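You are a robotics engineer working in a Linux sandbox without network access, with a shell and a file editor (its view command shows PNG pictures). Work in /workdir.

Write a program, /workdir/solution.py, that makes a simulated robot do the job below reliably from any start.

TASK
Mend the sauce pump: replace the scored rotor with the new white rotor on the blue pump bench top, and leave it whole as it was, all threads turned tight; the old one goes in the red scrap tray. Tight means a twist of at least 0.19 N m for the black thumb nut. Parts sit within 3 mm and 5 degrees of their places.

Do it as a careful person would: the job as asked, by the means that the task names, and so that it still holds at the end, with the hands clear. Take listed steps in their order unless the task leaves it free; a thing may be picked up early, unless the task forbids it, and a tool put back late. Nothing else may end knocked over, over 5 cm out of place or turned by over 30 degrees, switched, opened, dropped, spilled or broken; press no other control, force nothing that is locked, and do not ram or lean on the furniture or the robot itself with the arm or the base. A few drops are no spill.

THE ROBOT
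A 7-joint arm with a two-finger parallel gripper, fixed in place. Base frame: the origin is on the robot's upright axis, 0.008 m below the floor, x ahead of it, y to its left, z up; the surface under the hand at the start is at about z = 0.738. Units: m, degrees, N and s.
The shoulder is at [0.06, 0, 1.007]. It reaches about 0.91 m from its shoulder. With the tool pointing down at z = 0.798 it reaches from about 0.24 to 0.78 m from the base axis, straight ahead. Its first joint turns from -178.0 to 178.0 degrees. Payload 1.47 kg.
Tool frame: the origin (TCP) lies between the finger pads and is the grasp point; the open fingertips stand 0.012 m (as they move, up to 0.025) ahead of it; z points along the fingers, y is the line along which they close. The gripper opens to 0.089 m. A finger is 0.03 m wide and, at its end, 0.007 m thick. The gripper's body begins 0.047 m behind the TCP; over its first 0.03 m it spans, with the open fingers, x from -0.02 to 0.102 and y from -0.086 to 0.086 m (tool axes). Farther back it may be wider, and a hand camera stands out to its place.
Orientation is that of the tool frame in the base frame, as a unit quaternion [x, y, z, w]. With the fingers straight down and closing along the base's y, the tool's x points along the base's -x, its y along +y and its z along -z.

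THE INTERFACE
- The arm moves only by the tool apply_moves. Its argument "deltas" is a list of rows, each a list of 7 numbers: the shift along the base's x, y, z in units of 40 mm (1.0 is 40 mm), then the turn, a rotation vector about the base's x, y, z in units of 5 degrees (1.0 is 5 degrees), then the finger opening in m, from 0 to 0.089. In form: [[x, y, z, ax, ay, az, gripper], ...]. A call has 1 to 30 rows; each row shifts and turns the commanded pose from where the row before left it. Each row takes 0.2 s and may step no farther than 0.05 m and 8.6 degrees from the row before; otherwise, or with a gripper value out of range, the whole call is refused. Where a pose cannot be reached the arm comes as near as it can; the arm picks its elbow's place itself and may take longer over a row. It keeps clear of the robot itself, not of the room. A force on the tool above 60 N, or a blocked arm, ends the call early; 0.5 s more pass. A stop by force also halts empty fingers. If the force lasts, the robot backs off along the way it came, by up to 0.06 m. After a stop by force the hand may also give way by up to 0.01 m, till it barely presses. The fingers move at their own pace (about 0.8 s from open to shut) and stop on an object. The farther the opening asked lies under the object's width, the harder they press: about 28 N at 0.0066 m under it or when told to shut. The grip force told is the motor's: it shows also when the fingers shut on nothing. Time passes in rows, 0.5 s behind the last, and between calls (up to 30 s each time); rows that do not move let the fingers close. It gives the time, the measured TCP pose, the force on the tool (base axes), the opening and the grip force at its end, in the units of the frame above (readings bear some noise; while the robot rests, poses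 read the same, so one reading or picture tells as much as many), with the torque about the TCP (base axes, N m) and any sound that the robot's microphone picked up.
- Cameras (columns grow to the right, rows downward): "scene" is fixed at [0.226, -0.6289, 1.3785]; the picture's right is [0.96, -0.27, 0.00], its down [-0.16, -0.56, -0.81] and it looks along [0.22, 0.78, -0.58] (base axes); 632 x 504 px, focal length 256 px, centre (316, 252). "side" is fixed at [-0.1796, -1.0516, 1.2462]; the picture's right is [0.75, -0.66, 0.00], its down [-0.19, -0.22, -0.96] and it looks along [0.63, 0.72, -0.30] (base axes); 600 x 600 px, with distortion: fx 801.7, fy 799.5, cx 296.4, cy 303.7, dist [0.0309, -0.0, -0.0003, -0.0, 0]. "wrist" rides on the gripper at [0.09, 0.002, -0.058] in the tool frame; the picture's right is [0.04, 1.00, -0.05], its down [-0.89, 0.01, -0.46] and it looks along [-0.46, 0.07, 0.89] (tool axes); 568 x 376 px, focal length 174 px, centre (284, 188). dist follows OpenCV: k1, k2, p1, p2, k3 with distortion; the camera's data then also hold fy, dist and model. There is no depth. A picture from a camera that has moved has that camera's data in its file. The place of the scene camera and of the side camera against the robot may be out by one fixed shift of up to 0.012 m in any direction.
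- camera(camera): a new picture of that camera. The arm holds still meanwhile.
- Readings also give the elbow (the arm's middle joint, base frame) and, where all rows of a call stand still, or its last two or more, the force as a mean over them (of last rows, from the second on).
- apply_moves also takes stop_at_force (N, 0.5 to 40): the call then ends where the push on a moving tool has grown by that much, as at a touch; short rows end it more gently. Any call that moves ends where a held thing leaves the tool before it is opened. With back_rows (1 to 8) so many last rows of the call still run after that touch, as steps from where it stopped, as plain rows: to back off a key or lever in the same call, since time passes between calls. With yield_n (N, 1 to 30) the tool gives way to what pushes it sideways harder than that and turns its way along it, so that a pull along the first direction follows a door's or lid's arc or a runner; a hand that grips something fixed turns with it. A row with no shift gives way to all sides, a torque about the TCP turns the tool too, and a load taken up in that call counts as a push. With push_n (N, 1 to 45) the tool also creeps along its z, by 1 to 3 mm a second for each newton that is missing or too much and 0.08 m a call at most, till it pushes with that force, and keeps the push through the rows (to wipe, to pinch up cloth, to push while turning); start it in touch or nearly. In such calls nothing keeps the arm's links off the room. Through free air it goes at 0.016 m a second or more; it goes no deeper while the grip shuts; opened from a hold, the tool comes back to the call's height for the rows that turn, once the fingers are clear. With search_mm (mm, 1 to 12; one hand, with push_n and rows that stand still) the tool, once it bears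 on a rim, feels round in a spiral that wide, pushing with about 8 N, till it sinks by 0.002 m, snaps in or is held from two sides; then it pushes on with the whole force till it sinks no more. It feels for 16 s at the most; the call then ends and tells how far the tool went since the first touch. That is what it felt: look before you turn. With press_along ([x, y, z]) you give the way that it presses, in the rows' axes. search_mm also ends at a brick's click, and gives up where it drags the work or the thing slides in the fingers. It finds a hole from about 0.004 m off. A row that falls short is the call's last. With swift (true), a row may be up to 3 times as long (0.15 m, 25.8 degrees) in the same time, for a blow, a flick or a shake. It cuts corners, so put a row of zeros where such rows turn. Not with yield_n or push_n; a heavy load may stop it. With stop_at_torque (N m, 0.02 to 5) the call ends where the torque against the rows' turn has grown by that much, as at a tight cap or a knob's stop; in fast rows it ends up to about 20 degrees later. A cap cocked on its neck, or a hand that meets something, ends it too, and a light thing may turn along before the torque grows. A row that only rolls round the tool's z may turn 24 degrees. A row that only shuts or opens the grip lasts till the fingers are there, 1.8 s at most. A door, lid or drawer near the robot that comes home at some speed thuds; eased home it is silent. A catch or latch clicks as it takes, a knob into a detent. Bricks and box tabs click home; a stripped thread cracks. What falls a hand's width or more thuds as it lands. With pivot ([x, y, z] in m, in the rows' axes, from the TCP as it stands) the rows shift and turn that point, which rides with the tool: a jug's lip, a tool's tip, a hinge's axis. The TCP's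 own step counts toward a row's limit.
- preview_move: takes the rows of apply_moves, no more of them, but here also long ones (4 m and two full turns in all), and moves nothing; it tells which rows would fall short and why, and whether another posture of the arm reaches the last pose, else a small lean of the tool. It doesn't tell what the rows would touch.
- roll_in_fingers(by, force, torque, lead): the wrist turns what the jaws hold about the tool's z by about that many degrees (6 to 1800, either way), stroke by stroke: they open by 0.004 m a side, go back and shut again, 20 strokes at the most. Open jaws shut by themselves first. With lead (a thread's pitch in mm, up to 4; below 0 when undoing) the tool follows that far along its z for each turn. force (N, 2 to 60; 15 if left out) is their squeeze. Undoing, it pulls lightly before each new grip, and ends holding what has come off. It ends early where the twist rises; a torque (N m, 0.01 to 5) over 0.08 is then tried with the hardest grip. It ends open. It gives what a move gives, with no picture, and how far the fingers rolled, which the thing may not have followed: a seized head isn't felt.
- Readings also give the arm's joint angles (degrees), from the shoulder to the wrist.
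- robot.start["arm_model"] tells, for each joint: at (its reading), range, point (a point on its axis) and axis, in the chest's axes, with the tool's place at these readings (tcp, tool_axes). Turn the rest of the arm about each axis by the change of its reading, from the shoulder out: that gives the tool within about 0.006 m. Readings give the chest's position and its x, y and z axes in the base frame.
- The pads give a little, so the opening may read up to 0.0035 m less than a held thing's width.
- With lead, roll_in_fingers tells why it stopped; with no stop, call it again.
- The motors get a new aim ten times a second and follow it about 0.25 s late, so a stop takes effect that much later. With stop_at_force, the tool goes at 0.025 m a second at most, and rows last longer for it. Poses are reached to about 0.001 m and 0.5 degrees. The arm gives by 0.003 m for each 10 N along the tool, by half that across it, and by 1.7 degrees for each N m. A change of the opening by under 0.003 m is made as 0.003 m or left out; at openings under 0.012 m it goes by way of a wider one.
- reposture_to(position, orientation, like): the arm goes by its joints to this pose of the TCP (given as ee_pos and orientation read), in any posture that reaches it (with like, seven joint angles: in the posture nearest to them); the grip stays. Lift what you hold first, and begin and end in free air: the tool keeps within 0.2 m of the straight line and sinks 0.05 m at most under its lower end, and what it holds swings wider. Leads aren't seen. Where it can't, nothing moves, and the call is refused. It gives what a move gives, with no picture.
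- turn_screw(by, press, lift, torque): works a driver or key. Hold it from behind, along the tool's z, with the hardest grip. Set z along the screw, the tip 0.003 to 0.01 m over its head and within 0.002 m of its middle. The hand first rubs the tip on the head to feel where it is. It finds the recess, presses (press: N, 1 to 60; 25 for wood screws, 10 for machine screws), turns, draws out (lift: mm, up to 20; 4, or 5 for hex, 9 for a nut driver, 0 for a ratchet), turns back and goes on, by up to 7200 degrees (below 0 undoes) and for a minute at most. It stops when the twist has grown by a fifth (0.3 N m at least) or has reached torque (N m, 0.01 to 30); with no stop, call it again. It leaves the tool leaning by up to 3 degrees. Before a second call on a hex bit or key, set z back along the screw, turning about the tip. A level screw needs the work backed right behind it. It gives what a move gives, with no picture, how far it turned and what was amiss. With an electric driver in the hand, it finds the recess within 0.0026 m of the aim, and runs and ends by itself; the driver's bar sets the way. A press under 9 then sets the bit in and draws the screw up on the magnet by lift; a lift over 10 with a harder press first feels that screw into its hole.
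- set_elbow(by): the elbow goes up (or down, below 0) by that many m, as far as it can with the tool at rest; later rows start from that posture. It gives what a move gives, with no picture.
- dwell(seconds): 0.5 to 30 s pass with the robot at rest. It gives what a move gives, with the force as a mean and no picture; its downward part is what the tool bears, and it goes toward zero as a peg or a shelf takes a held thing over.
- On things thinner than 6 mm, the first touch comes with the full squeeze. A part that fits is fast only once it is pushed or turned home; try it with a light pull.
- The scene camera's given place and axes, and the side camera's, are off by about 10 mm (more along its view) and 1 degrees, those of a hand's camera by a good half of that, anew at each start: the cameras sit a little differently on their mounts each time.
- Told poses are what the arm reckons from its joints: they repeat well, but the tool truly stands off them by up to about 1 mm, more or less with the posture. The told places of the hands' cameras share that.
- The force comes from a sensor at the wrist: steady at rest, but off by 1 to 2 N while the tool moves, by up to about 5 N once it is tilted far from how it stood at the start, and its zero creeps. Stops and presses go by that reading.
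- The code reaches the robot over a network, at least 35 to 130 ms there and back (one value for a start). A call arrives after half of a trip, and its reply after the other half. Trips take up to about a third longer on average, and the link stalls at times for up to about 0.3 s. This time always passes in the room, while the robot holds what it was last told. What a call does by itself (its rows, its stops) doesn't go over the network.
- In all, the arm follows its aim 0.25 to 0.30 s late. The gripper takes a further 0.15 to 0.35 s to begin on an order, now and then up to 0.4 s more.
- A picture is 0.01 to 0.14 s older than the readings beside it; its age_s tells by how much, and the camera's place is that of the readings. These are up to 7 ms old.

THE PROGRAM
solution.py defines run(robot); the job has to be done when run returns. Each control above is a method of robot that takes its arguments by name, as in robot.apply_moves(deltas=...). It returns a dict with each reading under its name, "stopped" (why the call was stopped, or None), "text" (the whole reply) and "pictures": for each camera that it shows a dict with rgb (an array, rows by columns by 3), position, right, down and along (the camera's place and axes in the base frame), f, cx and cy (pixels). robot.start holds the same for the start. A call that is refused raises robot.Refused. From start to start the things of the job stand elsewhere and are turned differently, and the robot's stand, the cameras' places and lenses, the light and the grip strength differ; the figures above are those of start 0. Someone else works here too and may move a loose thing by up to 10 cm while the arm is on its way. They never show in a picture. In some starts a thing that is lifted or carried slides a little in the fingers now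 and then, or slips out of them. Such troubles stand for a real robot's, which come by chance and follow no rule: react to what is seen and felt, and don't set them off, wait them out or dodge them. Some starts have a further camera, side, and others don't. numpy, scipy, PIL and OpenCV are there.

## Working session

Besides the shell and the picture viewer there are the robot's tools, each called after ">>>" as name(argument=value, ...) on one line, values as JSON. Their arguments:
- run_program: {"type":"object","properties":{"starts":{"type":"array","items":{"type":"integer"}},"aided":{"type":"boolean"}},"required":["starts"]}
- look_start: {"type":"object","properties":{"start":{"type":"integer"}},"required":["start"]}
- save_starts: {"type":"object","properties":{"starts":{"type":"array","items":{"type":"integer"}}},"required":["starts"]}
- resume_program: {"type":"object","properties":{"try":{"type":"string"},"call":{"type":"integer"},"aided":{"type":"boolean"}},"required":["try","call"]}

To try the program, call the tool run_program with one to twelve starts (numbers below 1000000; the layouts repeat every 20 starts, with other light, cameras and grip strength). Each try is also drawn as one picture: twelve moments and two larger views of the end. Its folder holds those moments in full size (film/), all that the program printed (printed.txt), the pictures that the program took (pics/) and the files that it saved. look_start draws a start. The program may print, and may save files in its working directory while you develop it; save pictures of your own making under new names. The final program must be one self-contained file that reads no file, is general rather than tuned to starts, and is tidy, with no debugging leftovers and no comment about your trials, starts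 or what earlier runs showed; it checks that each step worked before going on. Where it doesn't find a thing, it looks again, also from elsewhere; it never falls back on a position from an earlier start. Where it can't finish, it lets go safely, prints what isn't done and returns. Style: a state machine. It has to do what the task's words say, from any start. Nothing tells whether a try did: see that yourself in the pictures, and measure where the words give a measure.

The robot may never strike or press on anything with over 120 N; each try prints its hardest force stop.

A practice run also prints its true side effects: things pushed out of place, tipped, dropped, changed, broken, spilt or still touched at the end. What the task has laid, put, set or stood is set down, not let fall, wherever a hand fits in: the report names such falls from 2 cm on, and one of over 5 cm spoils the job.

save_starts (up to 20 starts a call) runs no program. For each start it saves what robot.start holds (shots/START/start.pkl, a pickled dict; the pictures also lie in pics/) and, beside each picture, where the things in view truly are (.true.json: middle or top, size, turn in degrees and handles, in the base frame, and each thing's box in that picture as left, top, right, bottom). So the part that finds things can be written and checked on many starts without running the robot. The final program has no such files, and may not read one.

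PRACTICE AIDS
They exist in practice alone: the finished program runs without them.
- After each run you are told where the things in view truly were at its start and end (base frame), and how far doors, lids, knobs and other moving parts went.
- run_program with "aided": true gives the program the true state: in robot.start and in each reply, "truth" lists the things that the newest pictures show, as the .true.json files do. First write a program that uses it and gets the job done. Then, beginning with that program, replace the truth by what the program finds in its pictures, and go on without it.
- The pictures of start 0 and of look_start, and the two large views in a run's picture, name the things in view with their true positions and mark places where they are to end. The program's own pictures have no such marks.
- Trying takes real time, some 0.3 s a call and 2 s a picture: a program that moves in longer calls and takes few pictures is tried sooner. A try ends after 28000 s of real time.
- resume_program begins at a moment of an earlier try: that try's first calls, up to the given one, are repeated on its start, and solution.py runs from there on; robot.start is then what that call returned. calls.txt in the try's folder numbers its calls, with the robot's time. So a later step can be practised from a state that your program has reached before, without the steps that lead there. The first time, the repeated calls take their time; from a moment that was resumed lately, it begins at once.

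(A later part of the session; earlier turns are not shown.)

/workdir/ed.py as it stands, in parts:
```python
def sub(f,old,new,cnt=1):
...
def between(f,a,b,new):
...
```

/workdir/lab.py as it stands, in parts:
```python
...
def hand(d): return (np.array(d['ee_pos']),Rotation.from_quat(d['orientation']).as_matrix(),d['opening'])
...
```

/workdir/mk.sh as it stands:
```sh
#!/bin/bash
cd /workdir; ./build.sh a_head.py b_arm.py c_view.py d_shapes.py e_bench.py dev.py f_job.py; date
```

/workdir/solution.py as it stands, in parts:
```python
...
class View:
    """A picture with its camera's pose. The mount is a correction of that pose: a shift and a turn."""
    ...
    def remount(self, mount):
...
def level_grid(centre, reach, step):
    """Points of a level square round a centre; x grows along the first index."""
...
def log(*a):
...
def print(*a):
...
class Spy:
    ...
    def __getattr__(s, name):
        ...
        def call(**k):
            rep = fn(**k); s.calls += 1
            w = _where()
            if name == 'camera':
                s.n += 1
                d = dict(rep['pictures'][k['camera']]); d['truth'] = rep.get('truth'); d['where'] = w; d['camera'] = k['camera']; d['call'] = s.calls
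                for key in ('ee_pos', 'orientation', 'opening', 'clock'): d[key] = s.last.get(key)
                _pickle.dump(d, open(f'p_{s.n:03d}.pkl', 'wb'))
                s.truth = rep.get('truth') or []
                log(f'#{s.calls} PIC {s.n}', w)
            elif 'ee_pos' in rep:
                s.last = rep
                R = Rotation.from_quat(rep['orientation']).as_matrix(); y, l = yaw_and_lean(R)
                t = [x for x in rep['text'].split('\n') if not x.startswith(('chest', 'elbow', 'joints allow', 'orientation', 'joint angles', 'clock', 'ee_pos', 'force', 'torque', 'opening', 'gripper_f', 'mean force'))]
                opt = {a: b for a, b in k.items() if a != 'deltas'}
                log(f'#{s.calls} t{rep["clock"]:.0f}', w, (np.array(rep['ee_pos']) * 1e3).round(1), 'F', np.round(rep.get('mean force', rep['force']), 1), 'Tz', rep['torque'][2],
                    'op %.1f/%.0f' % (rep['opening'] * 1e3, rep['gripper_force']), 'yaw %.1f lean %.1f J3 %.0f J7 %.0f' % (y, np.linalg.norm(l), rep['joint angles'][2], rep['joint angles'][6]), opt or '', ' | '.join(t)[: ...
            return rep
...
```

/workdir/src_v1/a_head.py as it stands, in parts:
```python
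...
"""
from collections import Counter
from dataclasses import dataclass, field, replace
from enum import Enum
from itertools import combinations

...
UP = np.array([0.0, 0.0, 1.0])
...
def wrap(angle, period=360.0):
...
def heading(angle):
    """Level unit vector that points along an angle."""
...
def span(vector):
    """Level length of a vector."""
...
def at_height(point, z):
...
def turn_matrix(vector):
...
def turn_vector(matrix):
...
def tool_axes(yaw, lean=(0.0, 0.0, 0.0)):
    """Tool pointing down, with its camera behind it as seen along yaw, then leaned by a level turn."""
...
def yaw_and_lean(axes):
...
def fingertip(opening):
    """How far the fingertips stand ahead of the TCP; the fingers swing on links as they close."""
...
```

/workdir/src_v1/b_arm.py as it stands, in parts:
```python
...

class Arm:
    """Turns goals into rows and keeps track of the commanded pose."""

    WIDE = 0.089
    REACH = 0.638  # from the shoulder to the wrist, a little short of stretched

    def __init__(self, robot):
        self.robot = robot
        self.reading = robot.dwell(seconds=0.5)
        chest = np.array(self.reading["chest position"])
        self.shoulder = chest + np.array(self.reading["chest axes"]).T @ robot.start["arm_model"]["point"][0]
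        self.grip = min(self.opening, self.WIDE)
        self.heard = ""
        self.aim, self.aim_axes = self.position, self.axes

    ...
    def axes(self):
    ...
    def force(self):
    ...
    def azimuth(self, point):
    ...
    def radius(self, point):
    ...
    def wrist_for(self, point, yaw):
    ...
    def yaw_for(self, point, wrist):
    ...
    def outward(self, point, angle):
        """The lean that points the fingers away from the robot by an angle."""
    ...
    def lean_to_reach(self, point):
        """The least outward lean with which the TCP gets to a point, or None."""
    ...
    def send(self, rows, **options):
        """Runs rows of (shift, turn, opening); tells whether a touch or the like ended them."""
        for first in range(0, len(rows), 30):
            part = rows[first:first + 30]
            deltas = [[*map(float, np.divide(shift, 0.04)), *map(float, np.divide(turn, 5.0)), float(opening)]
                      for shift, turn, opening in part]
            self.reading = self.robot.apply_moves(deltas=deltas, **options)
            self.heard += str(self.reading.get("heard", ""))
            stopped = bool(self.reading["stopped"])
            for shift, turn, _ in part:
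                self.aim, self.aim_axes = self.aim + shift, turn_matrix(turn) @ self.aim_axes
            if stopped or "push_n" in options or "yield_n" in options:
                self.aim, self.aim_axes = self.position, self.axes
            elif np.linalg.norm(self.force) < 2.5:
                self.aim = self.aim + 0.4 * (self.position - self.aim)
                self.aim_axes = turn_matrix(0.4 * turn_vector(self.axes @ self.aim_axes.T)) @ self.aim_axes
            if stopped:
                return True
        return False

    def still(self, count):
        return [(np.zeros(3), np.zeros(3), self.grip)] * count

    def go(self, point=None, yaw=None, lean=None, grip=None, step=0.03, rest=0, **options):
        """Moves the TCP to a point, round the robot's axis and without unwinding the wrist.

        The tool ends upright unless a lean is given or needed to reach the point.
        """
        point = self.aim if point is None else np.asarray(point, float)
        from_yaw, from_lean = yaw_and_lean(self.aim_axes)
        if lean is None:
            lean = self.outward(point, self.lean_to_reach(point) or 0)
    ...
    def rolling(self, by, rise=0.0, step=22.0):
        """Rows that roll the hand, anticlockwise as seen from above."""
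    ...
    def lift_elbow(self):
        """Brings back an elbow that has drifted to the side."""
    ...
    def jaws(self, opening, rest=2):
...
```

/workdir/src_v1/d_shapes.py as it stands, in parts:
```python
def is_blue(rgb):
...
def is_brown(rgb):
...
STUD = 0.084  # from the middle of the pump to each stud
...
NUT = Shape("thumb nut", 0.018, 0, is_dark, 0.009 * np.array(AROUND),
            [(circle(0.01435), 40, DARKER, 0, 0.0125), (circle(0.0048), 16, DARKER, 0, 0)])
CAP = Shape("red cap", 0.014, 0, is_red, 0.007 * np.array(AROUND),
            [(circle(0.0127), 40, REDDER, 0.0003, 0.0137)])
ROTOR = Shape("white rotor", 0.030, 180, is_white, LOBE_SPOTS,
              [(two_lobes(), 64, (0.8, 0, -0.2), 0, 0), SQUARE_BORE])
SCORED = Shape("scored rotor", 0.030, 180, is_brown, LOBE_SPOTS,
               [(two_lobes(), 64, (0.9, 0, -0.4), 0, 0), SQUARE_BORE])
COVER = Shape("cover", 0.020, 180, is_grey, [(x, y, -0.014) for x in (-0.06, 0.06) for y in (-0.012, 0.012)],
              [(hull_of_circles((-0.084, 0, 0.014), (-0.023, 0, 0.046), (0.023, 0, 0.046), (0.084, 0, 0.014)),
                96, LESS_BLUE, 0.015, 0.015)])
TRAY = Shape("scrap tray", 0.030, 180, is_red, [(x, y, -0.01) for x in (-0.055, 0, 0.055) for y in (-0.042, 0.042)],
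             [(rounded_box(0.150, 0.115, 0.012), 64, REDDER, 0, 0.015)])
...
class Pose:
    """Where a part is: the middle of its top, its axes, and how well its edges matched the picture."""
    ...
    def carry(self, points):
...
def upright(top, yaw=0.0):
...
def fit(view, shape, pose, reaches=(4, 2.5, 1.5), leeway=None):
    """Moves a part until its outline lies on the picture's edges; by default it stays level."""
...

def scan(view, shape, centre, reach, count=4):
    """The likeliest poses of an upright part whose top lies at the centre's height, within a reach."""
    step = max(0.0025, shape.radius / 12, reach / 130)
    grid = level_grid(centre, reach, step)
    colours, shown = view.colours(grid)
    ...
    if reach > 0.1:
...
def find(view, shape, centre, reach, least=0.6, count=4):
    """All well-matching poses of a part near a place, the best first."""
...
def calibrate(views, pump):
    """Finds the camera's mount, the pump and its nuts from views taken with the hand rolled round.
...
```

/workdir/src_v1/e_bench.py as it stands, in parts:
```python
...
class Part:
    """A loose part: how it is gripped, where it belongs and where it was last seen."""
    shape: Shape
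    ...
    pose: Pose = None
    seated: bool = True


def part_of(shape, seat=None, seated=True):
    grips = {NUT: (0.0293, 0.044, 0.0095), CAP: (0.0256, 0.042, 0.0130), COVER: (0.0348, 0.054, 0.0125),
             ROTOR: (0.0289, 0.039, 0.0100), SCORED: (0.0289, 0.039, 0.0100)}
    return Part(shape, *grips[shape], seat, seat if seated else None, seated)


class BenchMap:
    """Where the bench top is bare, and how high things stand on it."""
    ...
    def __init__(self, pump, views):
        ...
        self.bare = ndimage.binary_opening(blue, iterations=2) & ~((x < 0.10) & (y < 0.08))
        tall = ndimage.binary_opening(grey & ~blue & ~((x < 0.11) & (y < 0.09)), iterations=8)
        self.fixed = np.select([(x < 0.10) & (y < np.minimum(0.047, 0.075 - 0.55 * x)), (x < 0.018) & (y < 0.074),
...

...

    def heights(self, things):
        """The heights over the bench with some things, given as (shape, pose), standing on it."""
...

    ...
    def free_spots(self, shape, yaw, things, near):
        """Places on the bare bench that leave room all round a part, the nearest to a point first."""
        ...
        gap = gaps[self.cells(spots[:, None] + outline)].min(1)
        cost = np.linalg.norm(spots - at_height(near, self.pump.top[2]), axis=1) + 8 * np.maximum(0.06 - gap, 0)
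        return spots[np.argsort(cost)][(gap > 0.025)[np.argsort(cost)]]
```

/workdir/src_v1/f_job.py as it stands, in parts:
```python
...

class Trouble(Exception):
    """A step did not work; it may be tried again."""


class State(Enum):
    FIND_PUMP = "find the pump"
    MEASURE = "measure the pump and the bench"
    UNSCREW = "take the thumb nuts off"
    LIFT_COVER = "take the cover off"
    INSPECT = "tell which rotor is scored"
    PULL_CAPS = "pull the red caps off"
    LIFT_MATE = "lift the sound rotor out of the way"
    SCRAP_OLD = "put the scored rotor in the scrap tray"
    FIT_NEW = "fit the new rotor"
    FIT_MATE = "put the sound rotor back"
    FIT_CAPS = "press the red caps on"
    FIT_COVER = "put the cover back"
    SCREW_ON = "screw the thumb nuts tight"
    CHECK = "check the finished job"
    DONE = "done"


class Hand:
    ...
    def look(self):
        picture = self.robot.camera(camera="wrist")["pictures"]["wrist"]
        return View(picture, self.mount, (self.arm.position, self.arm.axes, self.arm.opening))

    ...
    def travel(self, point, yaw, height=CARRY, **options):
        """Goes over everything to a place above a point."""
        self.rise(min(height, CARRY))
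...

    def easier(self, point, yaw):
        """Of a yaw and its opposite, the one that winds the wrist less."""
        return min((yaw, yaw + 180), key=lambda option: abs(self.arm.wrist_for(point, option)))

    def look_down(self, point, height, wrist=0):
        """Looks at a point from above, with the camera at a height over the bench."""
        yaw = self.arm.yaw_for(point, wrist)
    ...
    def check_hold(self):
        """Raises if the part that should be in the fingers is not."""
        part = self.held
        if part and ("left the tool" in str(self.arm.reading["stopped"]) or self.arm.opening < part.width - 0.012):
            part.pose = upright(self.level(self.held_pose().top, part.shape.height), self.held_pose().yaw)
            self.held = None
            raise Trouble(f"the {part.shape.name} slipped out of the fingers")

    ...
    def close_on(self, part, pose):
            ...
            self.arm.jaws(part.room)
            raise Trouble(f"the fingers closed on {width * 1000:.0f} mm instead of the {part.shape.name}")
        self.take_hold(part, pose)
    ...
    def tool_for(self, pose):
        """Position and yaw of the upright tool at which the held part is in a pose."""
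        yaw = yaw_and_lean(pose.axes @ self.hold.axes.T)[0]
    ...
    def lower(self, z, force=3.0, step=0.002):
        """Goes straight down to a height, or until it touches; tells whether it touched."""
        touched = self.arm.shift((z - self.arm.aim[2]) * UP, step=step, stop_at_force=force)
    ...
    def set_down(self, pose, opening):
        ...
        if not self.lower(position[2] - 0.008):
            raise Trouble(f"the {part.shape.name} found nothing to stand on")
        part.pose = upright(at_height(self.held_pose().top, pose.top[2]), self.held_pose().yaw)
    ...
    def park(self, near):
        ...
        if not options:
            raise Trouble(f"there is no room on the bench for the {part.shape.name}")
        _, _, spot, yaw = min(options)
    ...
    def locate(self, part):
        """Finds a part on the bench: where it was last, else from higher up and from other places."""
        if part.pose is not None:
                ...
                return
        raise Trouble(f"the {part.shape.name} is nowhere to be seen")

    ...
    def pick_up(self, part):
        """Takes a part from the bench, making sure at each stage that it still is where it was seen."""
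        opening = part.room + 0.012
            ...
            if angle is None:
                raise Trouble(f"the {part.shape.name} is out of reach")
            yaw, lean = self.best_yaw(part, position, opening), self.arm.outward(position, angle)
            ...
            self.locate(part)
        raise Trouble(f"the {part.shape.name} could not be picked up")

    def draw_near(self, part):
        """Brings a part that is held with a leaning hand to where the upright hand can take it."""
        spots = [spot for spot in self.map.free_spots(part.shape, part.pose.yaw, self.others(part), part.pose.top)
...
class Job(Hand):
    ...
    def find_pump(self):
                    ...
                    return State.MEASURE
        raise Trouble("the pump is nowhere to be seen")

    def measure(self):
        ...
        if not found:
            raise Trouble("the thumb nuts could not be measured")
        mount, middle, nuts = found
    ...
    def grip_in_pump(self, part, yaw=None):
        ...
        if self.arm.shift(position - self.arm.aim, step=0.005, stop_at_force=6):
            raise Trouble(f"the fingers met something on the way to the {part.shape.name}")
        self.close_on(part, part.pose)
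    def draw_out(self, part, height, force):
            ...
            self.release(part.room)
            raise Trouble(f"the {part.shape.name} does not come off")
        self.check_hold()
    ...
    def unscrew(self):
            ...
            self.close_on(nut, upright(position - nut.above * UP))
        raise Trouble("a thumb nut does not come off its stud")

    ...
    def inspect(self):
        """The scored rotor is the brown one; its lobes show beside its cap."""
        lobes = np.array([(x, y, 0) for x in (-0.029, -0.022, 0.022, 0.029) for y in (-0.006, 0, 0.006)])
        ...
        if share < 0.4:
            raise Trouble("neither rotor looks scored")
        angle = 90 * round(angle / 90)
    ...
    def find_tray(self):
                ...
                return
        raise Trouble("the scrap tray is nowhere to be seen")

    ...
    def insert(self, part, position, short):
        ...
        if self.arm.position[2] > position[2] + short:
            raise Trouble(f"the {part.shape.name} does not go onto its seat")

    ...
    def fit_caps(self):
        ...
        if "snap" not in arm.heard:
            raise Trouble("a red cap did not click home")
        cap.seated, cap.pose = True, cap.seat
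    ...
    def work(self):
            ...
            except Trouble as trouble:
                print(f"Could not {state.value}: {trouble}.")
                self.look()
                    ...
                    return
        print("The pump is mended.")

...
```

```bash
cd /workdir; python - <<'E'
from ed import *
sub('b_arm.py','''class Arm:
    """Turns goals into rows and keeps track of the commanded pose."""
''','''class Trouble(Exception):
    """A step did not work; it may be tried again."""


class Arm:
    """Turns goals into rows and keeps track of the commanded pose. It calls watch after each move."""
''')
sub('b_arm.py','''
    def __init__(self, robot):
        self.robot = robot
''','''    GIVE = 0.0003  # along the tool, for each newton

    def __init__(self, robot, watch):
        self.robot, self.watch = robot, watch
''')
between('b_arm.py','''            if stopped or "push_n" in options''','    def still(','''            if stopped:
                self.aim, self.aim_axes = self.position, self.axes
            elif "push_n" in options:
                self.aim, self.aim_axes = self.position - self.GIVE * self.force[2] * UP, self.axes
            elif np.linalg.norm(self.force) < 2.5:
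                self.aim = self.aim + 0.4 * (self.position - self.aim)
                self.aim_axes = turn_matrix(0.4 * turn_vector(self.axes @ self.aim_axes.T)) @ self.aim_axes
            self.watch()
            if stopped and not options:
                raise Trouble("the arm met something on its way")
            if stopped:
                return True
        return False

''')
sub('e_bench.py','''    seated: bool = True
''','''    seated: bool = True  # on its seat, shaft or stud
    tight: bool = False
    astray: bool = False  # it has left the fingers somewhere near its pose
''')
sub('e_bench.py','''        tall = ndimage''','''        patches = ndimage.label(self.bare)[0]
        top = np.zeros(blue.shape, np.uint8)
        cells = np.argwhere(patches == np.bincount(patches[self.bare], minlength=1).argmax())
        cv2.fillConvexPoly(top, cv2.convexHull(cells[:, ::-1].astype(np.int32)), 1)
        self.inland = ndimage.distance_transform_edt(top) * self.STEP
        tall = ndimage''')
between('e_bench.py','        cost = np.linalg.norm(spots',None,'''        cost = (np.linalg.norm(spots - at_height(near, self.pump.top[2]), axis=1) + 8 * np.maximum(0.06 - gap, 0)
                + 4 * np.maximum(0.10 - self.inland[self.cells(spots)], 0))
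        return spots[np.argsort(cost)][(gap > 0.025)[np.argsort(cost)]]


''')
E
cat > src/f_hand.py <<'E'
# ---------------------------------------------------------------- looking, picking up and setting down

BENCH_GUESS = 0.735
CARRY = 0.180  # height of the TCP over the bench at which a held part clears the pump


class Hand:
    """The gripper and its camera, with what they know about the bench."""

    def __init__(self, robot):
        self.robot, self.arm = robot, Arm(robot, self.check_hold)
        self.mount = np.zeros(6)
        self.bench, self.map, self.tray = BENCH_GUESS, None, None
        self.parts = []
        self.held, self.hold = None, None  # the part in the fingers, and its pose in the tool frame

    def level(self, point, height):
        return at_height(point, self.bench + height)

    def others(self, part):
        """The loose things on the bench apart from one, as (shape, pose)."""
        things = [(other.shape, other.pose) for other in self.parts
                  if other is not part and not other.seated and other.pose is not None]
        return things + ([(TRAY, self.tray)] if self.tray else [])

    # -- moving

    def rise(self, height=CARRY):
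        if self.arm.aim[2] < self.bench + height - 0.002:
            self.arm.go(self.level(self.arm.aim, height))

    def travel(self, point, yaw, height=CARRY, **options):
        """Goes over everything to a place above a point."""
        self.rise()
        self.arm.go(self.level(point, height), yaw, **options)

    def easier(self, point, yaw):
        """Of a yaw and its opposite, the one that winds the wrist less."""
        return min((yaw, yaw + 180), key=lambda option: abs(self.arm.wrist_for(point, option)))

    def lower(self, z, force=3.0, step=0.002):
        """Goes straight down to a height, or until it touches; tells whether it touched."""
        return self.arm.shift((z - self.arm.aim[2]) * UP, step=step, stop_at_force=force)

    def feel(self, point, leeway=0.012):
        """Touches a point with the shut fingertips; tells how much higher it lies than expected."""
        arm, position = self.arm, point + fingertip(0) * UP
        arm.go(position + leeway * UP, rest=2)
        if not self.lower(position[2] - leeway, force=2.5):
            raise Trouble("the fingertips felt nothing")
        arm.shift(0.003 * UP, rest=2)
        self.lower(arm.aim[2] - 0.006, force=2.0, step=0.0006)
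        return arm.position[2] - position[2]

    # -- looking

    def look(self):
        picture = self.robot.camera(camera="wrist")["pictures"]["wrist"]
        return View(picture, self.mount, (self.arm.position, self.arm.axes, self.arm.opening))

    def look_down(self, point, height, wrist=0):
        """Looks at a point from above, with the camera at a height over the bench."""
        yaw = self.arm.yaw_for(point, wrist)
        place = point + 0.04 * heading(yaw)
        place -= max(self.arm.radius(place) - 0.66, 0) * heading(self.arm.azimuth(place))
        self.travel(place, yaw, height - 0.06, grip=None if self.held else self.arm.WIDE, rest=2)
        return self.look()

    def spot(self, view, part, centre, reach):
        """Looks for a part that stands on the bench, leaving aside its twins; updates its pose."""
        twins = [pose.top for shape, pose in self.others(part) if shape is part.shape]
        poses = [pose for pose in find(view, part.shape, self.level(centre, part.shape.height), reach)
                 if all(span(pose.top - twin) > 0.015 for twin in twins)
                 and self.map.fixed[self.map.cells(pose.top)] < 0.05]
        if not poses:
            return False
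        pose = min(poses, key=lambda pose: span(pose.top - centre) - pose.match / 2)
        if part.pose is not None:
            turned = wrap(pose.yaw - part.pose.yaw, 180) if part.shape.symmetry else 0
            pose = upright(pose.top, part.pose.yaw + turned)
        part.pose = pose
        return True

    def locate(self, part):
        """Finds a part on the bench: where it was last, else from higher up and from other places."""
        if part.pose is not None:
            for height, reach, wrist in ((0.25, 0.13, 0), (0.34, 0.25, 70), (0.34, 0.25, -70)):
                if self.spot(self.look_down(part.pose.top, height, wrist), part, part.pose.top, reach):
                    return
        for along in (0.2, 0.4, -0.2, -0.4, 0.0):
            centre = self.map.pump.carry(np.array([along, -0.08, 0]))
            if self.spot(self.look_down(centre, 0.38), part, centre, 0.3):
                return
        raise Trouble(f"the {part.shape.name} is nowhere to be seen")

    # -- holding

    def held_pose(self):
        return Pose(self.arm.position + self.arm.axes @ self.hold.top, self.arm.axes @ self.hold.axes)

    def tool_for(self, pose):
        """Position and yaw of the upright tool at which the held part is in a pose."""
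        yaw = yaw_and_lean(pose.axes @ self.hold.axes.T)[0]
        return pose.top - tool_axes(yaw) @ self.hold.top, yaw

    def check_hold(self):
        """Raises if the part that should be in the fingers is not."""
        arm, part = self.arm, self.held
        if part is None:
            return
        left = "left the tool" in str(arm.reading["stopped"])
        if left or arm.reading["gripper_force"] < 10:
            arm.reading = {**self.robot.dwell(seconds=1.0), "stopped": arm.reading["stopped"]}
        if arm.opening < part.width - 0.012:
            part.pose, part.astray = self.held_pose(), not part.seated
            self.held = None
            raise Trouble(f"the {part.shape.name} slipped out of the fingers")

    def close_on(self, part, pose):
        """Grips a part; the fingers centre it and turn it square to them."""
        arm = self.arm
        arm.jaws(0.0)
        width = arm.opening
        if abs(width - part.width) > 0.003:
            arm.jaws(part.room)
            raise Trouble(f"the fingers closed on {width * 1000:.0f} mm instead of the {part.shape.name}")
        self.held, self.hold = part, Pose(arm.axes.T @ (pose.top - arm.position) * [1, 0, 1], arm.axes.T @ pose.axes)
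        if part.shape.symmetry:
            self.hold.axes = tool_axes(0).T @ turn_matrix(UP * 180 * round((pose.yaw - arm.yaw) / 180))

    def release(self, opening):
        self.held = None
        self.arm.jaws(opening)

    def see_hold(self):
        """Measures how far the part has slid down in the fingers; gives the picture."""
        view, expected = self.look(), self.held_pose()
        seen = fit_height(view, self.held.shape, expected, (0, -0.004, -0.008))
        log("HOLD", self.held.shape.name, (self.arm.axes.T @ (seen.top - expected.top) * 1000).round(2), round(seen.match, 2))
        if seen.match > 0.4:
            self.hold.top = self.arm.axes.T @ (seen.top - self.arm.position)
        return view

    # -- setting down

    def hover(self, pose, height):
        """Holds the part at a height over a pose; gives a picture from there."""
        position, yaw = self.tool_for(pose)
        self.travel(position, yaw)
        self.arm.go(position + height * UP, step=0.02, rest=2)
        return self.see_hold()

    def set_down(self, pose, opening):
        """Lowers the hovering part until it stands in a pose, and lets go."""
        part, position = self.held, self.tool_for(pose)[0]
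        if not self.lower(position[2] - 0.010, step=0.003):
            raise Trouble(f"the {part.shape.name} found nothing to stand on")
        if self.arm.position[2] > position[2] + 0.012:
            self.map.block(pose.top, part.shape.radius)
            raise Trouble(f"something is in the way of the {part.shape.name}")
        part.pose = upright(at_height(self.held_pose().top, pose.top[2]), self.held_pose().yaw)
        self.release(opening)
        self.rise()

    def park(self):
        """Stands the held part on a free piece of the bench nearby."""
        arm, part = self.arm, self.held
        turned = self.held_pose().yaw - arm.yaw
        crowding = self.map.crowding(self.others(part))
        options = []
        for yaw in self.map.pump.yaw + np.arange(0, 360, 90):
            spots = self.map.free_spots(part.shape, yaw + turned, self.others(part), arm.position)
            for spot in [spot for spot in spots if 0.33 < arm.radius(spot) < 0.66][:12]:
                position = spot + (part.shape.height + part.above) * UP
                cost = (crowding(position, tool_axes(yaw), part.room + 0.012) / 200 + span(spot - arm.position)
                        + abs(wrap(yaw - arm.yaw)) / 3000 + max(abs(arm.wrist_for(spot, yaw)) - 125, 0) / 100)
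                options.append((cost, upright(spot + part.shape.height * UP, yaw + turned)))
        if not options:
            raise Trouble(f"there is no room on the bench for the {part.shape.name}")
        pose = min(options, key=lambda option: option[0])[1]
        self.hover(pose, 0.04)
        self.set_down(pose, part.room)

    # -- picking up

    def best_yaw(self, part, position, opening, tried):
        """The way to grip a part that keeps the hand clear, the wrist unwound and failed ways aside."""
        crowding = self.map.crowding(self.others(part))

        def cost(yaw):
            return (crowding(position, tool_axes(yaw), opening) + (self.arm.wrist_for(position, yaw) / 100) ** 4
                    + abs(wrap(yaw - part.pose.yaw, 180)) / 10 + sum(30 for old in tried if abs(wrap(yaw - old)) < 40))

        return min(part.pose.yaw + np.arange(0, 360, part.shape.symmetry or 15), key=cost)

    def pick_up(self, part):
        """Takes a part from the bench, making sure at each stage that it still is where it was seen."""
        arm, opening, tried = self.arm, part.room + 0.012, []
        for _ in range(6):
            self.locate(part)
            position = part.pose.top + part.above * UP
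            angle = arm.lean_to_reach(position + 0.01 * UP)
            if angle is None:
                raise Trouble(f"the {part.shape.name} is out of reach")
            yaw, lean = self.best_yaw(part, position, opening, tried), arm.outward(position, angle)
            tried.append(yaw)
            self.travel(position, yaw, grip=opening)
            arm.go(position + 0.055 * UP, yaw, rest=2)
            if not self.spot(self.look(), part, position, 0.02):
                continue
            position = part.pose.top + (part.above + 0.0005 * angle) * UP
            if part.shape.symmetry:
                yaw += wrap(part.pose.yaw - yaw, 180)
            arm.go(position + 0.045 * UP, yaw, lean)
            if arm.shift(position - arm.aim, step=0.005, rest=2, stop_at_force=5):
                opening = part.room
                continue
            seen = fit(self.look(), part.shape, part.pose)
            log("PICK", part.shape.name, ((seen.top - part.pose.top) * 1000).round(2), round(seen.match, 2), angle)
            if seen.match < 0.5 or span(seen.top - part.pose.top) > 0.002:
                continue
            self.close_on(part, seen)
            if not angle:
                self.rise()
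                return
            self.draw_near(part)
            tried.clear()
        raise Trouble(f"the {part.shape.name} could not be picked up")

    def draw_near(self, part):
        """Brings a part that is held with a leaning hand to where the upright hand can take it."""
        spots = [spot for spot in self.map.free_spots(part.shape, part.pose.yaw, self.others(part), part.pose.top)
                 if 0.33 < self.arm.radius(spot) < 0.68]
        if not spots:
            raise Trouble(f"there is no room on the bench for the {part.shape.name}")
        by = at_height(spots[0] - part.pose.top, 0)
        for shift in (0.05 * UP, by, -0.02 * UP):
            self.arm.shift(shift, step=0.02)
        self.lower(self.arm.aim[2] - 0.04)
        part.pose = upright(part.pose.top + by, part.pose.yaw)
        self.release(part.room + 0.012)

    def retrieve(self, part):
        self.locate(part)
        part.astray = False


E
cat > src/g_job.py <<'E'
# ---------------------------------------------------------------- the job

SHAFT = 0.023  # from the middle of the pump to each shaft
ROTOR_TOP, CAP_TOP, COVER_TOP, NUT_TOP = 0.096, 0.111, 0.1165, 0.1195  # over the bench
PITCH, THREAD = 0.00125, 0.008  # a nut leaves its stud within this height over its seat
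STROKE = 120  # the wrist rolls between plus and minus this
TIGHT = 0.19


class State(Enum):
    FIND_PUMP = "find the pump"
    MEASURE = "measure the pump"
    SURVEY = "look over the bench"
    UNSCREW = "take the thumb nuts off"
    LIFT_COVER = "take the cover off"
    INSPECT = "tell which rotor is scored"
    PULL_CAPS = "pull the red caps off"
    SCRAP_OLD = "put the scored rotor in the scrap tray"
    FIT_ROTORS = "fit the new rotor"
    FIT_CAPS = "press the red caps on"
    FIT_COVER = "put the cover back"
    START_NUTS = "start the thumb nuts on their studs"
    TIGHTEN_NUTS = "turn the thumb nuts tight"
    CHECK = "check the finished job"
    RECOVER = "get over a failed step"
    DONE = "done"


class Job(Hand):
    """The state machine: each state does what is left of its step, checks it and names the next state."""

    def __init__(self, robot):
        super().__init__(robot)
        self.pump, self.views = None, []
        self.nuts, self.caps, self.rotors = [], [], []
        self.cover = self.old = self.new = self.in_the_way = None
        self.step = State.FIND_PUMP  # the step at hand, to which a recovery returns

    def on_pump(self, along, height, turned=0.0):
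        return upright(self.pump.carry(np.array([along, 0, height])), self.pump.yaw + turned)

    # -- finding and measuring

    def find_pump(self):
        arm = self.arm
        scene = View(self.robot.camera(camera="scene")["pictures"]["scene"])
        grid = level_grid(at_height(arm.shoulder, self.bench), 0.75, 0.01)
        colours, shown = scene.colours(grid)
        blue = is_blue(colours) & shown & (np.linalg.norm((grid - arm.shoulder)[..., :2], axis=-1) < 0.75)
        middle = arm.azimuth(grid[blue].mean(0)) if blue.sum() > 50 else arm.azimuth(arm.position)
        arm.go(self.level(arm.aim, 0.36), grip=arm.WIDE)
        for turned, wrist in ((0, 0), (-25, 60), (25, -60), (-55, 0), (55, 0)):
            place = self.level(arm.shoulder + 0.5 * heading(np.clip(middle + turned, -130, 130)), 0.36)
            arm.go(place, arm.yaw_for(place, 0), arm.outward(place, 25), step=0.04, rest=1)
            self.views = [self.look()]
            pump = find_pump(self.views[0], self.level(place, NUT_TOP), 0.5)
            if pump and arm.radius(pump.top) < 0.75:
                self.bench = np.clip(pump.top[2] - NUT_TOP, BENCH_GUESS - 0.015, BENCH_GUESS + 0.015)
                self.views.append(self.look_down(pump.top, 0.33, wrist))
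                self.pump = find_pump(self.views[1], pump.top, 0.14)
                if self.pump:
                    return State.MEASURE
                self.rise(0.36)
        raise Trouble("the pump is nowhere to be seen")

    def measure(self):
        """Calibrates the camera on the thumb nuts, and the heights by touching the cover."""
        pump = self.pump
        if wrap(pump.yaw - self.arm.azimuth(pump.top)) > 0:
            pump = upright(pump.top, pump.yaw + 180)
        views = self.views[1:]
        for turned, along, height in ((0, STUD, 0.19), (0, 0, 0.20), (0, -STUD, 0.19), (-90, 0, 0.20),
                                      (180, -STUD, 0.19), (180, 0, 0.20), (180, STUD, 0.19)):
            self.travel(pump.carry(np.array([along, 0, 0])), pump.yaw + turned, height, grip=self.arm.WIDE, rest=2)
            views.append(self.look())
        found = calibrate(views, pump)
        if not found:
            self.step = State.FIND_PUMP
            raise Trouble("the thumb nuts could not be measured")
        mount, middle, nuts = found
        self.bench = min(nut.top[2] for nut in nuts) - NUT_TOP
        self.travel(middle.top, self.easier(middle.top, middle.yaw), 0.19, grip=0.0)
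        error = self.feel(self.level(middle.top, COVER_TOP), 0.025)
        self.bench += error
        log("MEASURE", self.bench, error, [nut.top for nut in nuts], middle.yaw)
        self.mount = mount + np.pad(error * UP @ views[0].told_axes, (0, 3))
        log("MOUNT", self.mount.tolist())
        self.pump = upright(self.level(middle.top, 0), middle.yaw)
        self.views = self.views[:1] + views
        self.nuts = [part_of(NUT, self.on_pump(side * STUD, NUT_TOP)) for side in (-1, 1)]
        self.caps = [part_of(CAP, self.on_pump(side * SHAFT, CAP_TOP)) for side in (-1, 1)]
        self.cover = part_of(COVER, self.on_pump(0, COVER_TOP))
        self.new = part_of(ROTOR)
        self.parts = self.nuts + self.caps + [self.cover, self.new]
        return State.SURVEY

    def survey(self):
        """Maps the bench, and finds the tray and the new rotor before anything is taken apart."""
        views = [self.look_down(self.pump.carry(np.array([along, -0.06, 0])), 0.38) for along in (-0.2, 0.2)]
        for view in self.views:
            view.remount(self.mount)
        self.map = BenchMap(self.pump, self.views + views)
        np.savez("map.npz", bare=self.map.bare, fixed=self.map.fixed, inland=self.map.inland); log("DEV")
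        if not any(self.spot(view, self.new, self.pump.top, 0.55) for view in views[::-1]):
            self.locate(self.new)
        if not any(self.spot_tray(view, self.pump.top, 0.5) for view in views[::-1]):
            self.locate_tray()
        return State.UNSCREW

    def spot_tray(self, view, centre, reach):
        trays = find(view, TRAY, self.level(centre, TRAY.height), reach)
        self.tray = trays[0] if trays else self.tray
        return bool(trays)

    def locate_tray(self):
        """Finds the scrap tray; gives the picture that shows it."""
        centres = [self.pump.carry(np.array([along, -0.06, 0])) for along in (0.2, 0.4, -0.2, -0.4)]
        looks = [(self.tray.top, wrist) for wrist in (0, 70) if self.tray] + [(centre, 0) for centre in centres]
        for centre, wrist in looks:
            view = self.look_down(centre, 0.32, wrist)
            if self.spot_tray(view, centre, 0.3):
                return view
        raise Trouble("the scrap tray is nowhere to be seen")

    def is_scrapped(self):
        """Whether the brown rotor shows inside the tray."""
        view = self.locate_tray()
        inside = level_grid(np.zeros(3), 0.07, 0.002)[:, 9:-9]
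        colours, shown = view.colours(self.tray.carry(inside))
        area = ndimage.binary_opening(is_brown(colours) & shown, iterations=2).sum() * 0.002 ** 2
        log("SCRAPPED", area)
        return area > 0.0008

    # -- the thumb nuts on their studs

    def see_lift(self, nut, wrist):
        """How high a nut stands over its seat, as seen from just above it."""
        arm, position = self.arm, nut.seat.top + (nut.above + 0.038) * UP
        for turned in (wrist, 0, -wrist):
            self.travel(position, arm.yaw_for(position, turned), grip=nut.room)
            arm.go(position, rest=2)
            seen = fit_height(self.look(), NUT, nut.seat, (0, 0.003, 0.006))
            log("NUT", round((seen.top[2] - nut.seat.top[2]) * 1000, 2), round(seen.match, 2))
            if seen.match > 0.5:
                return seen.top[2] - nut.seat.top[2]
        raise Trouble("a thumb nut is not to be seen on its stud")

    def regrip(self, nut, wrist, lift):
        """Takes a nut anew where it stands on its stud, with the wrist rolled to an angle."""
        arm, top = self.arm, nut.seat.top + np.clip(lift, 0.0005, THREAD) * UP
        self.held, arm.grip = None, nut.room - 0.004
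        arm.send(arm.still(1) + arm.rolling(arm.wrist - wrist))
        if arm.shift(top + nut.above * UP - arm.aim, step=0.005, stop_at_force=8):
            raise Trouble("the fingers met something on the way to a thumb nut")
        self.close_on(nut, upright(top))

    def is_threaded(self):
        """Pulls lightly at the held nut; a free one stays lifted."""
        return self.arm.shift(0.008 * UP, step=0.002, stop_at_force=4)

    def take_nut_off(self, nut):
        arm, lift = self.arm, self.see_lift(nut, STROKE)
        for _ in range(18):
            self.regrip(nut, STROKE, lift)
            turn = arm.wrist + STROKE
            lift += PITCH * turn / 360
            arm.send(arm.rolling(turn, PITCH * turn / 360) + arm.still(1))
            if lift > THREAD / 2:
                nut.seated = nut.tight = False
                nut.seated = self.is_threaded()
                if not nut.seated:
                    return self.park()
        raise Trouble("a thumb nut does not come off its stud")

    def withstands_twist(self, nut, lift):
        """Turns the held nut on in small steps; tells whether it is tight."""
        arm, twists = self.arm, []
        if arm.wrist > 50:
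            self.regrip(nut, 0, lift)
        while len(twists) < 10 and sum(twist > 2 * TIGHT for twist in twists) < 3:
            arm.send(arm.rolling(-6, step=3))
            twists.append(arm.reading["torque"][2])
        log("TWIST", twists)
        return sum(twist > 1.2 * TIGHT for twist in twists) >= 3

    # -- taking apart

    def take_out(self, part, height, force):
        """Grips a part in the pump and lifts it off its seat, with no more than some force."""
        arm, position = self.arm, part.seat.top + part.above * UP
        self.travel(position, self.easier(position, part.seat.yaw), grip=part.room)
        arm.go(position + 0.022 * UP, rest=1)
        if arm.shift(position - arm.aim, step=0.005, stop_at_force=6):
            raise Trouble(f"the fingers met something on the way to the {part.shape.name}")
        self.close_on(part, part.seat)
        part.seated = False
        part.seated = arm.shift(height * UP, step=0.004, stop_at_force=force)
        if part.seated:
            raise Trouble(f"the {part.shape.name} does not come off")

    def unscrew(self):
        for nut in self.nuts:
            if nut.seated:
                self.take_nut_off(nut)
                return State.UNSCREW
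        return State.LIFT_COVER

    def lift_cover(self):
        if self.cover.seated:
            self.take_out(self.cover, 0.022, 16)
            self.park()
        return State.INSPECT

    def inspect(self):
        """The scored rotor is the brown one; its lobes show beside its cap."""
        lobes = np.array([(x, y, 0) for x in (-0.029, -0.022, 0.022, 0.029) for y in (-0.006, 0, 0.006)])
        shares = Counter()
        for turned in (0, 180):
            yaw = self.pump.yaw + turned
            self.travel(self.pump.top + 0.06 * heading(yaw), yaw, 0.19, grip=self.arm.WIDE, rest=2)
            view = self.look()
            for side, angle in product((-1, 1), (0, 90)):
                colours, shown = view.colours(self.on_pump(side * SHAFT, ROTOR_TOP, angle).carry(lobes)[None])
                shares[side, angle] += (is_brown(colours) & shown).mean() / 2
        (side, angle), share = shares.most_common(1)[0]
        log("INSPECT", side, angle, share, {k: round(float(v), 2) for k, v in shares.items()})
        if share < 0.4:
            raise Trouble("neither rotor looks scored")
        self.old = part_of(SCORED, self.on_pump(side * SHAFT, ROTOR_TOP, angle))
        self.new.seat = self.old.seat
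        sound = part_of(ROTOR, self.on_pump(-side * SHAFT, ROTOR_TOP, angle + 90))
        self.in_the_way = sound if angle else None
        self.rotors = [self.new, sound]
        self.parts += [self.old, sound]
        return State.PULL_CAPS

    def pull_caps(self):
        for cap in self.caps:
            if cap.seated:
                self.take_out(cap, 0.025, 40)
                self.park()
                return State.PULL_CAPS
        return State.SCRAP_OLD

    def tray_pose(self):
        """The place for the held rotor in the tray that is easiest on the hand."""
        arm, options = self.arm, []
        crowding = self.map.crowding([thing for thing in self.others(self.old) if thing[0] is not TRAY])
        for turned, x, y in product(range(0, 360, 90), (0, -0.02, 0.02), (0, -0.01, 0.01)):
            pose = upright(self.tray.carry(np.array([x, y * (turned % 180 == 0), 0.004])), self.tray.yaw + turned)
            position, yaw = self.tool_for(pose)
            cost = (crowding(position, tool_axes(yaw), self.old.room) + 100 * np.hypot(x, y) + turned % 180 / 30
                    + 2000 * max(arm.radius(position) - 0.70, 0) + (arm.wrist_for(position, yaw) / 100) ** 4)
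            options.append((cost, pose))
        return min(options, key=lambda option: option[0])[1]

    def scrap_old(self):
        old = self.old
        if old.seated and self.in_the_way and self.in_the_way.seated:
            self.take_out(self.in_the_way, 0.04, 12)
            self.park()
        if old.seated:
            self.locate_tray()
            self.take_out(old, 0.04, 12)
        elif self.is_scrapped():
            return State.FIT_ROTORS
        else:
            self.pick_up(old)
        for _ in range(3):
            pose = self.tray_pose()
            tray = fit(self.hover(pose, 0.04), TRAY, self.tray)
            log("TRAY", ((tray.top - self.tray.top) * 1000).round(1), tray.match)
            if tray.match > 0.6 and span(tray.top - self.tray.top) < 0.01:
                self.set_down(pose, old.room)
                return State.SCRAP_OLD
            self.locate_tray()
        raise Trouble("the scrap tray is not where it was seen")

    # -- putting together

    def bring(self, part, height, yaw=None):
        """Fetches a part and holds it at a height over its seat; gives its pose once it is seated."""
        self.pick_up(part)
        pose = part.seat
        if yaw is not None:
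            pose = upright(pose.top, yaw + self.held_pose().yaw - self.arm.yaw)
        self.hover(pose, height + 0.012)
        position, yaw = self.tool_for(pose)
        for rest in (2, 1):
            self.arm.go(position + height * UP, yaw, rest=rest)
        return pose

    def insert(self, pose, leeway):
        """Lowers the held part onto its seat and lets go; it feels for the way in if it stops too high."""
        part = self.held

        def is_down():
            log("INSERT", part.shape.name, ((self.held_pose().top - pose.top) * 1000).round(2))
            return self.held_pose().top[2] < pose.top[2] + leeway

        self.lower(self.tool_for(pose)[0][2] - 0.004, force=4.0, step=0.003)
        for searches_left in (2, 1, 0):
            if not is_down():
                self.see_hold()
            if is_down():
                part.pose, part.astray = pose, True
                return self.release(part.room)
            if searches_left:
                self.arm.send(self.arm.still(3), push_n=8, search_mm=3)
        raise Trouble(f"the {part.shape.name} does not go onto its seat")

    def shut_above(self, point):
        self.arm.go(point + (fingertip(0) + 0.012) * UP)
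        self.arm.jaws(0.0)

    def count_seated(self, part):
        part.seated, part.astray, part.pose = True, False, part.seat
        self.rise()

    def fit_rotors(self):
        for rotor in self.rotors:
            if not rotor.seated:
                self.insert(self.bring(rotor, 0.048, self.easier(rotor.seat.top, rotor.seat.yaw)), 0.003)
                self.count_seated(rotor)
        return State.FIT_CAPS

    def fit_caps(self):
        arm = self.arm
        cap = next((cap for cap in self.caps if not cap.seated), None)
        if cap is None:
            return State.FIT_COVER
        pose = self.bring(cap, 0.018, self.easier(cap.seat.top, cap.seat.yaw))
        arm.heard = ""
        self.insert(pose, 0.004)
        self.shut_above(pose.top)
        self.lower(pose.top[2] + fingertip(0) - 0.002)
        for push in (14, 24, 34, 45, 45):
            if "snap" not in arm.heard:
                arm.send(arm.still(5), push_n=push)
        proud = self.feel(pose.top, 0.006)
        log("CAPHOME", round(proud * 1000, 2), arm.heard)
        if "snap" not in arm.heard or proud > 0.002:
            raise Trouble("a red cap did not click home")
        self.count_seated(cap)
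        return State.FIT_CAPS

    def fit_cover(self):
        if not self.cover.seated:
            pose = self.bring(self.cover, 0.022)
            self.insert(pose, 0.005)
            self.shut_above(pose.top)
            proud = self.feel(pose.top)
            log("COVERHOME", round(proud * 1000, 2))
            if proud > 0.0012:
                raise Trouble("the cover does not lie flat on the pump")
            self.count_seated(self.cover)
        return State.START_NUTS

    def start_nuts(self):
        arm = self.arm
        nut = next((nut for nut in self.nuts if not nut.seated), None)
        if nut is None:
            return State.TIGHTEN_NUTS
        pose = self.bring(nut, 0.016, arm.yaw_for(nut.seat.top, -STROKE))
        for _ in range(4):
            self.lower(self.tool_for(pose)[0][2] + 0.003)
            log("NUTON", ((self.held_pose().top - pose.top) * 1000).round(2))
            arm.send(arm.rolling(arm.wrist - STROKE, step=12), push_n=4)
            if self.is_threaded():
                self.release(nut.room)
                self.count_seated(nut)
                return State.START_NUTS
            self.lower(self.tool_for(pose)[0][2] + 0.003)
            nut.pose, nut.astray = self.held_pose(), True
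            self.regrip(nut, -STROKE, THREAD)
            nut.astray = False
        raise Trouble("a thumb nut does not catch its thread")

    def tighten_nuts(self):
        arm = self.arm
        nut = next((nut for nut in self.nuts if not nut.tight), None)
        if nut is None:
            return State.CHECK
        lift = self.see_lift(nut, -STROKE)
        for _ in range(18):
            self.regrip(nut, -STROKE, lift)
            start, turn = arm.wrist, arm.wrist - STROKE
            rise = max(PITCH * turn / 360, -max(lift, 0))
            resisted = arm.send(arm.rolling(turn, rise, step=15), stop_at_torque=0.12)
            lift -= PITCH * (arm.wrist - start) / 360
            log("LIFT", round(lift * 1000, 2))
            if resisted and self.withstands_twist(nut, lift):
                nut.tight = True
                self.release(nut.room)
                return State.TIGHTEN_NUTS
        raise Trouble("a thumb nut does not get tight")

    def check(self):
        for nut in self.nuts:
            if self.see_lift(nut, 30) > 0.0015:
                print("A thumb nut has jammed short of the cover.")
                self.take_nut_off(nut)
                return State.START_NUTS
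        return State.DONE if self.is_scrapped() else State.SCRAP_OLD

    # -- when a step fails

    def let_go(self):
        """Gets the hand empty and clear; a free part goes on the bench, a fast one stays where it is."""
        arm, part = self.arm, self.held
        if part and not part.seated:
            if not arm.shift(0.03 * UP, step=0.004, stop_at_force=12):
                return self.park()
            part.pose, part.astray = self.held_pose(), True
        if part:
            self.release(part.room)
        if arm.aim[2] < self.bench + CARRY - 0.002:
            arm.shift(0.03 * UP, step=0.004, stop_at_force=20)
        self.rise()

    def recover(self):
        self.let_go()
        for part in self.parts:
            if part.astray and not (part is self.old and self.is_scrapped()):
                self.retrieve(part)
            part.astray = False
        return self.step

    def give_up(self):
        for _ in range(3):
            with suppress(Trouble, self.robot.Refused):
                self.let_go()
                break
        steps = list(State)
        left = steps[steps.index(self.step):steps.index(State.RECOVER)]
        print("Not done: " + "; ".join(step.value for step in left) + ".")

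    def work(self):
        state, visits, failures = self.step, Counter(), Counter()
        while state is not State.DONE:
            visits[state] += 1
            if state is not State.RECOVER:
                self.step = state
            if visits[state] > 12 or failures[self.step] > 4:
                self.robot.camera(camera="scene"); log("DEV")
                return self.give_up()
            try:
                log("STATE", state.name)
                if state is not State.RECOVER:
                    self.rise()
                    self.arm.lift_elbow()
                state = getattr(self, state.name.lower())()
            except (Trouble, self.robot.Refused) as trouble:
                print(f"Could not {state.value}: {trouble}.")
                self.look(); log("DEV")
                failures[self.step] += 1
                state = State.RECOVER
        print("The pump is mended.")


def run(robot):
    Job(Spy(robot)).work()
E
python - <<'E'
from ed import *
sub('a_head.py','from collections import Counter\n','from collections import Counter\nfrom contextlib import suppress\n')
sub('a_head.py','import combinations','import combinations, product')
sub('d_shapes.py','def scan(view','''def fit_height(view, shape, pose, guesses):
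    """Moves a part along its own axis alone, starting from several guesses of how far."""
    return max((fit(view, shape, replace(pose, top=pose.carry(guess * UP)), leeway=(0, 0, 4, 0, 0, 0))
                for guess in guesses), key=lambda seen: seen.match)


def scan(view''')
sub('e_bench.py','def part_of(shape, seat=None, seated=True):','def part_of(shape, seat=None):')
sub('e_bench.py','return Part(shape, *grips[shape], seat, seat if seated else None, seated)','return Part(shape, *grips[shape], seat, seat, seated=seat is not None)')
sub('e_bench.py','    def heights(self','''    def block(self, point, radius):
        self.bare &= np.linalg.norm((self.grid - point)[..., :2], axis=-1) > radius

    def heights(self''')
E
rm src/f_job.py src/x1.py; sed -i 's/f_job.py/f_hand.py g_job.py/' mk.sh; cat build.sh; ./mk.sh; python -c "import ast;ast.parse(open('solution.py').read())"
```

```text
#!/bin/bash
# usage: build.sh files...
cd /workdir/src; cat "$@" > ../solution.py; python -m py_compile ../solution.py && wc -l ../solution.py
1444 ../solution.py
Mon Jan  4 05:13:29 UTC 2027
```

```bash
cd /workdir; ./mk.sh; tail -5 solution.py
```

```text
1444 ../solution.py
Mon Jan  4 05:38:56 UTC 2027
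        print("The pump is mended.")


def run(robot):
    Job(Spy(robot)).work()
```

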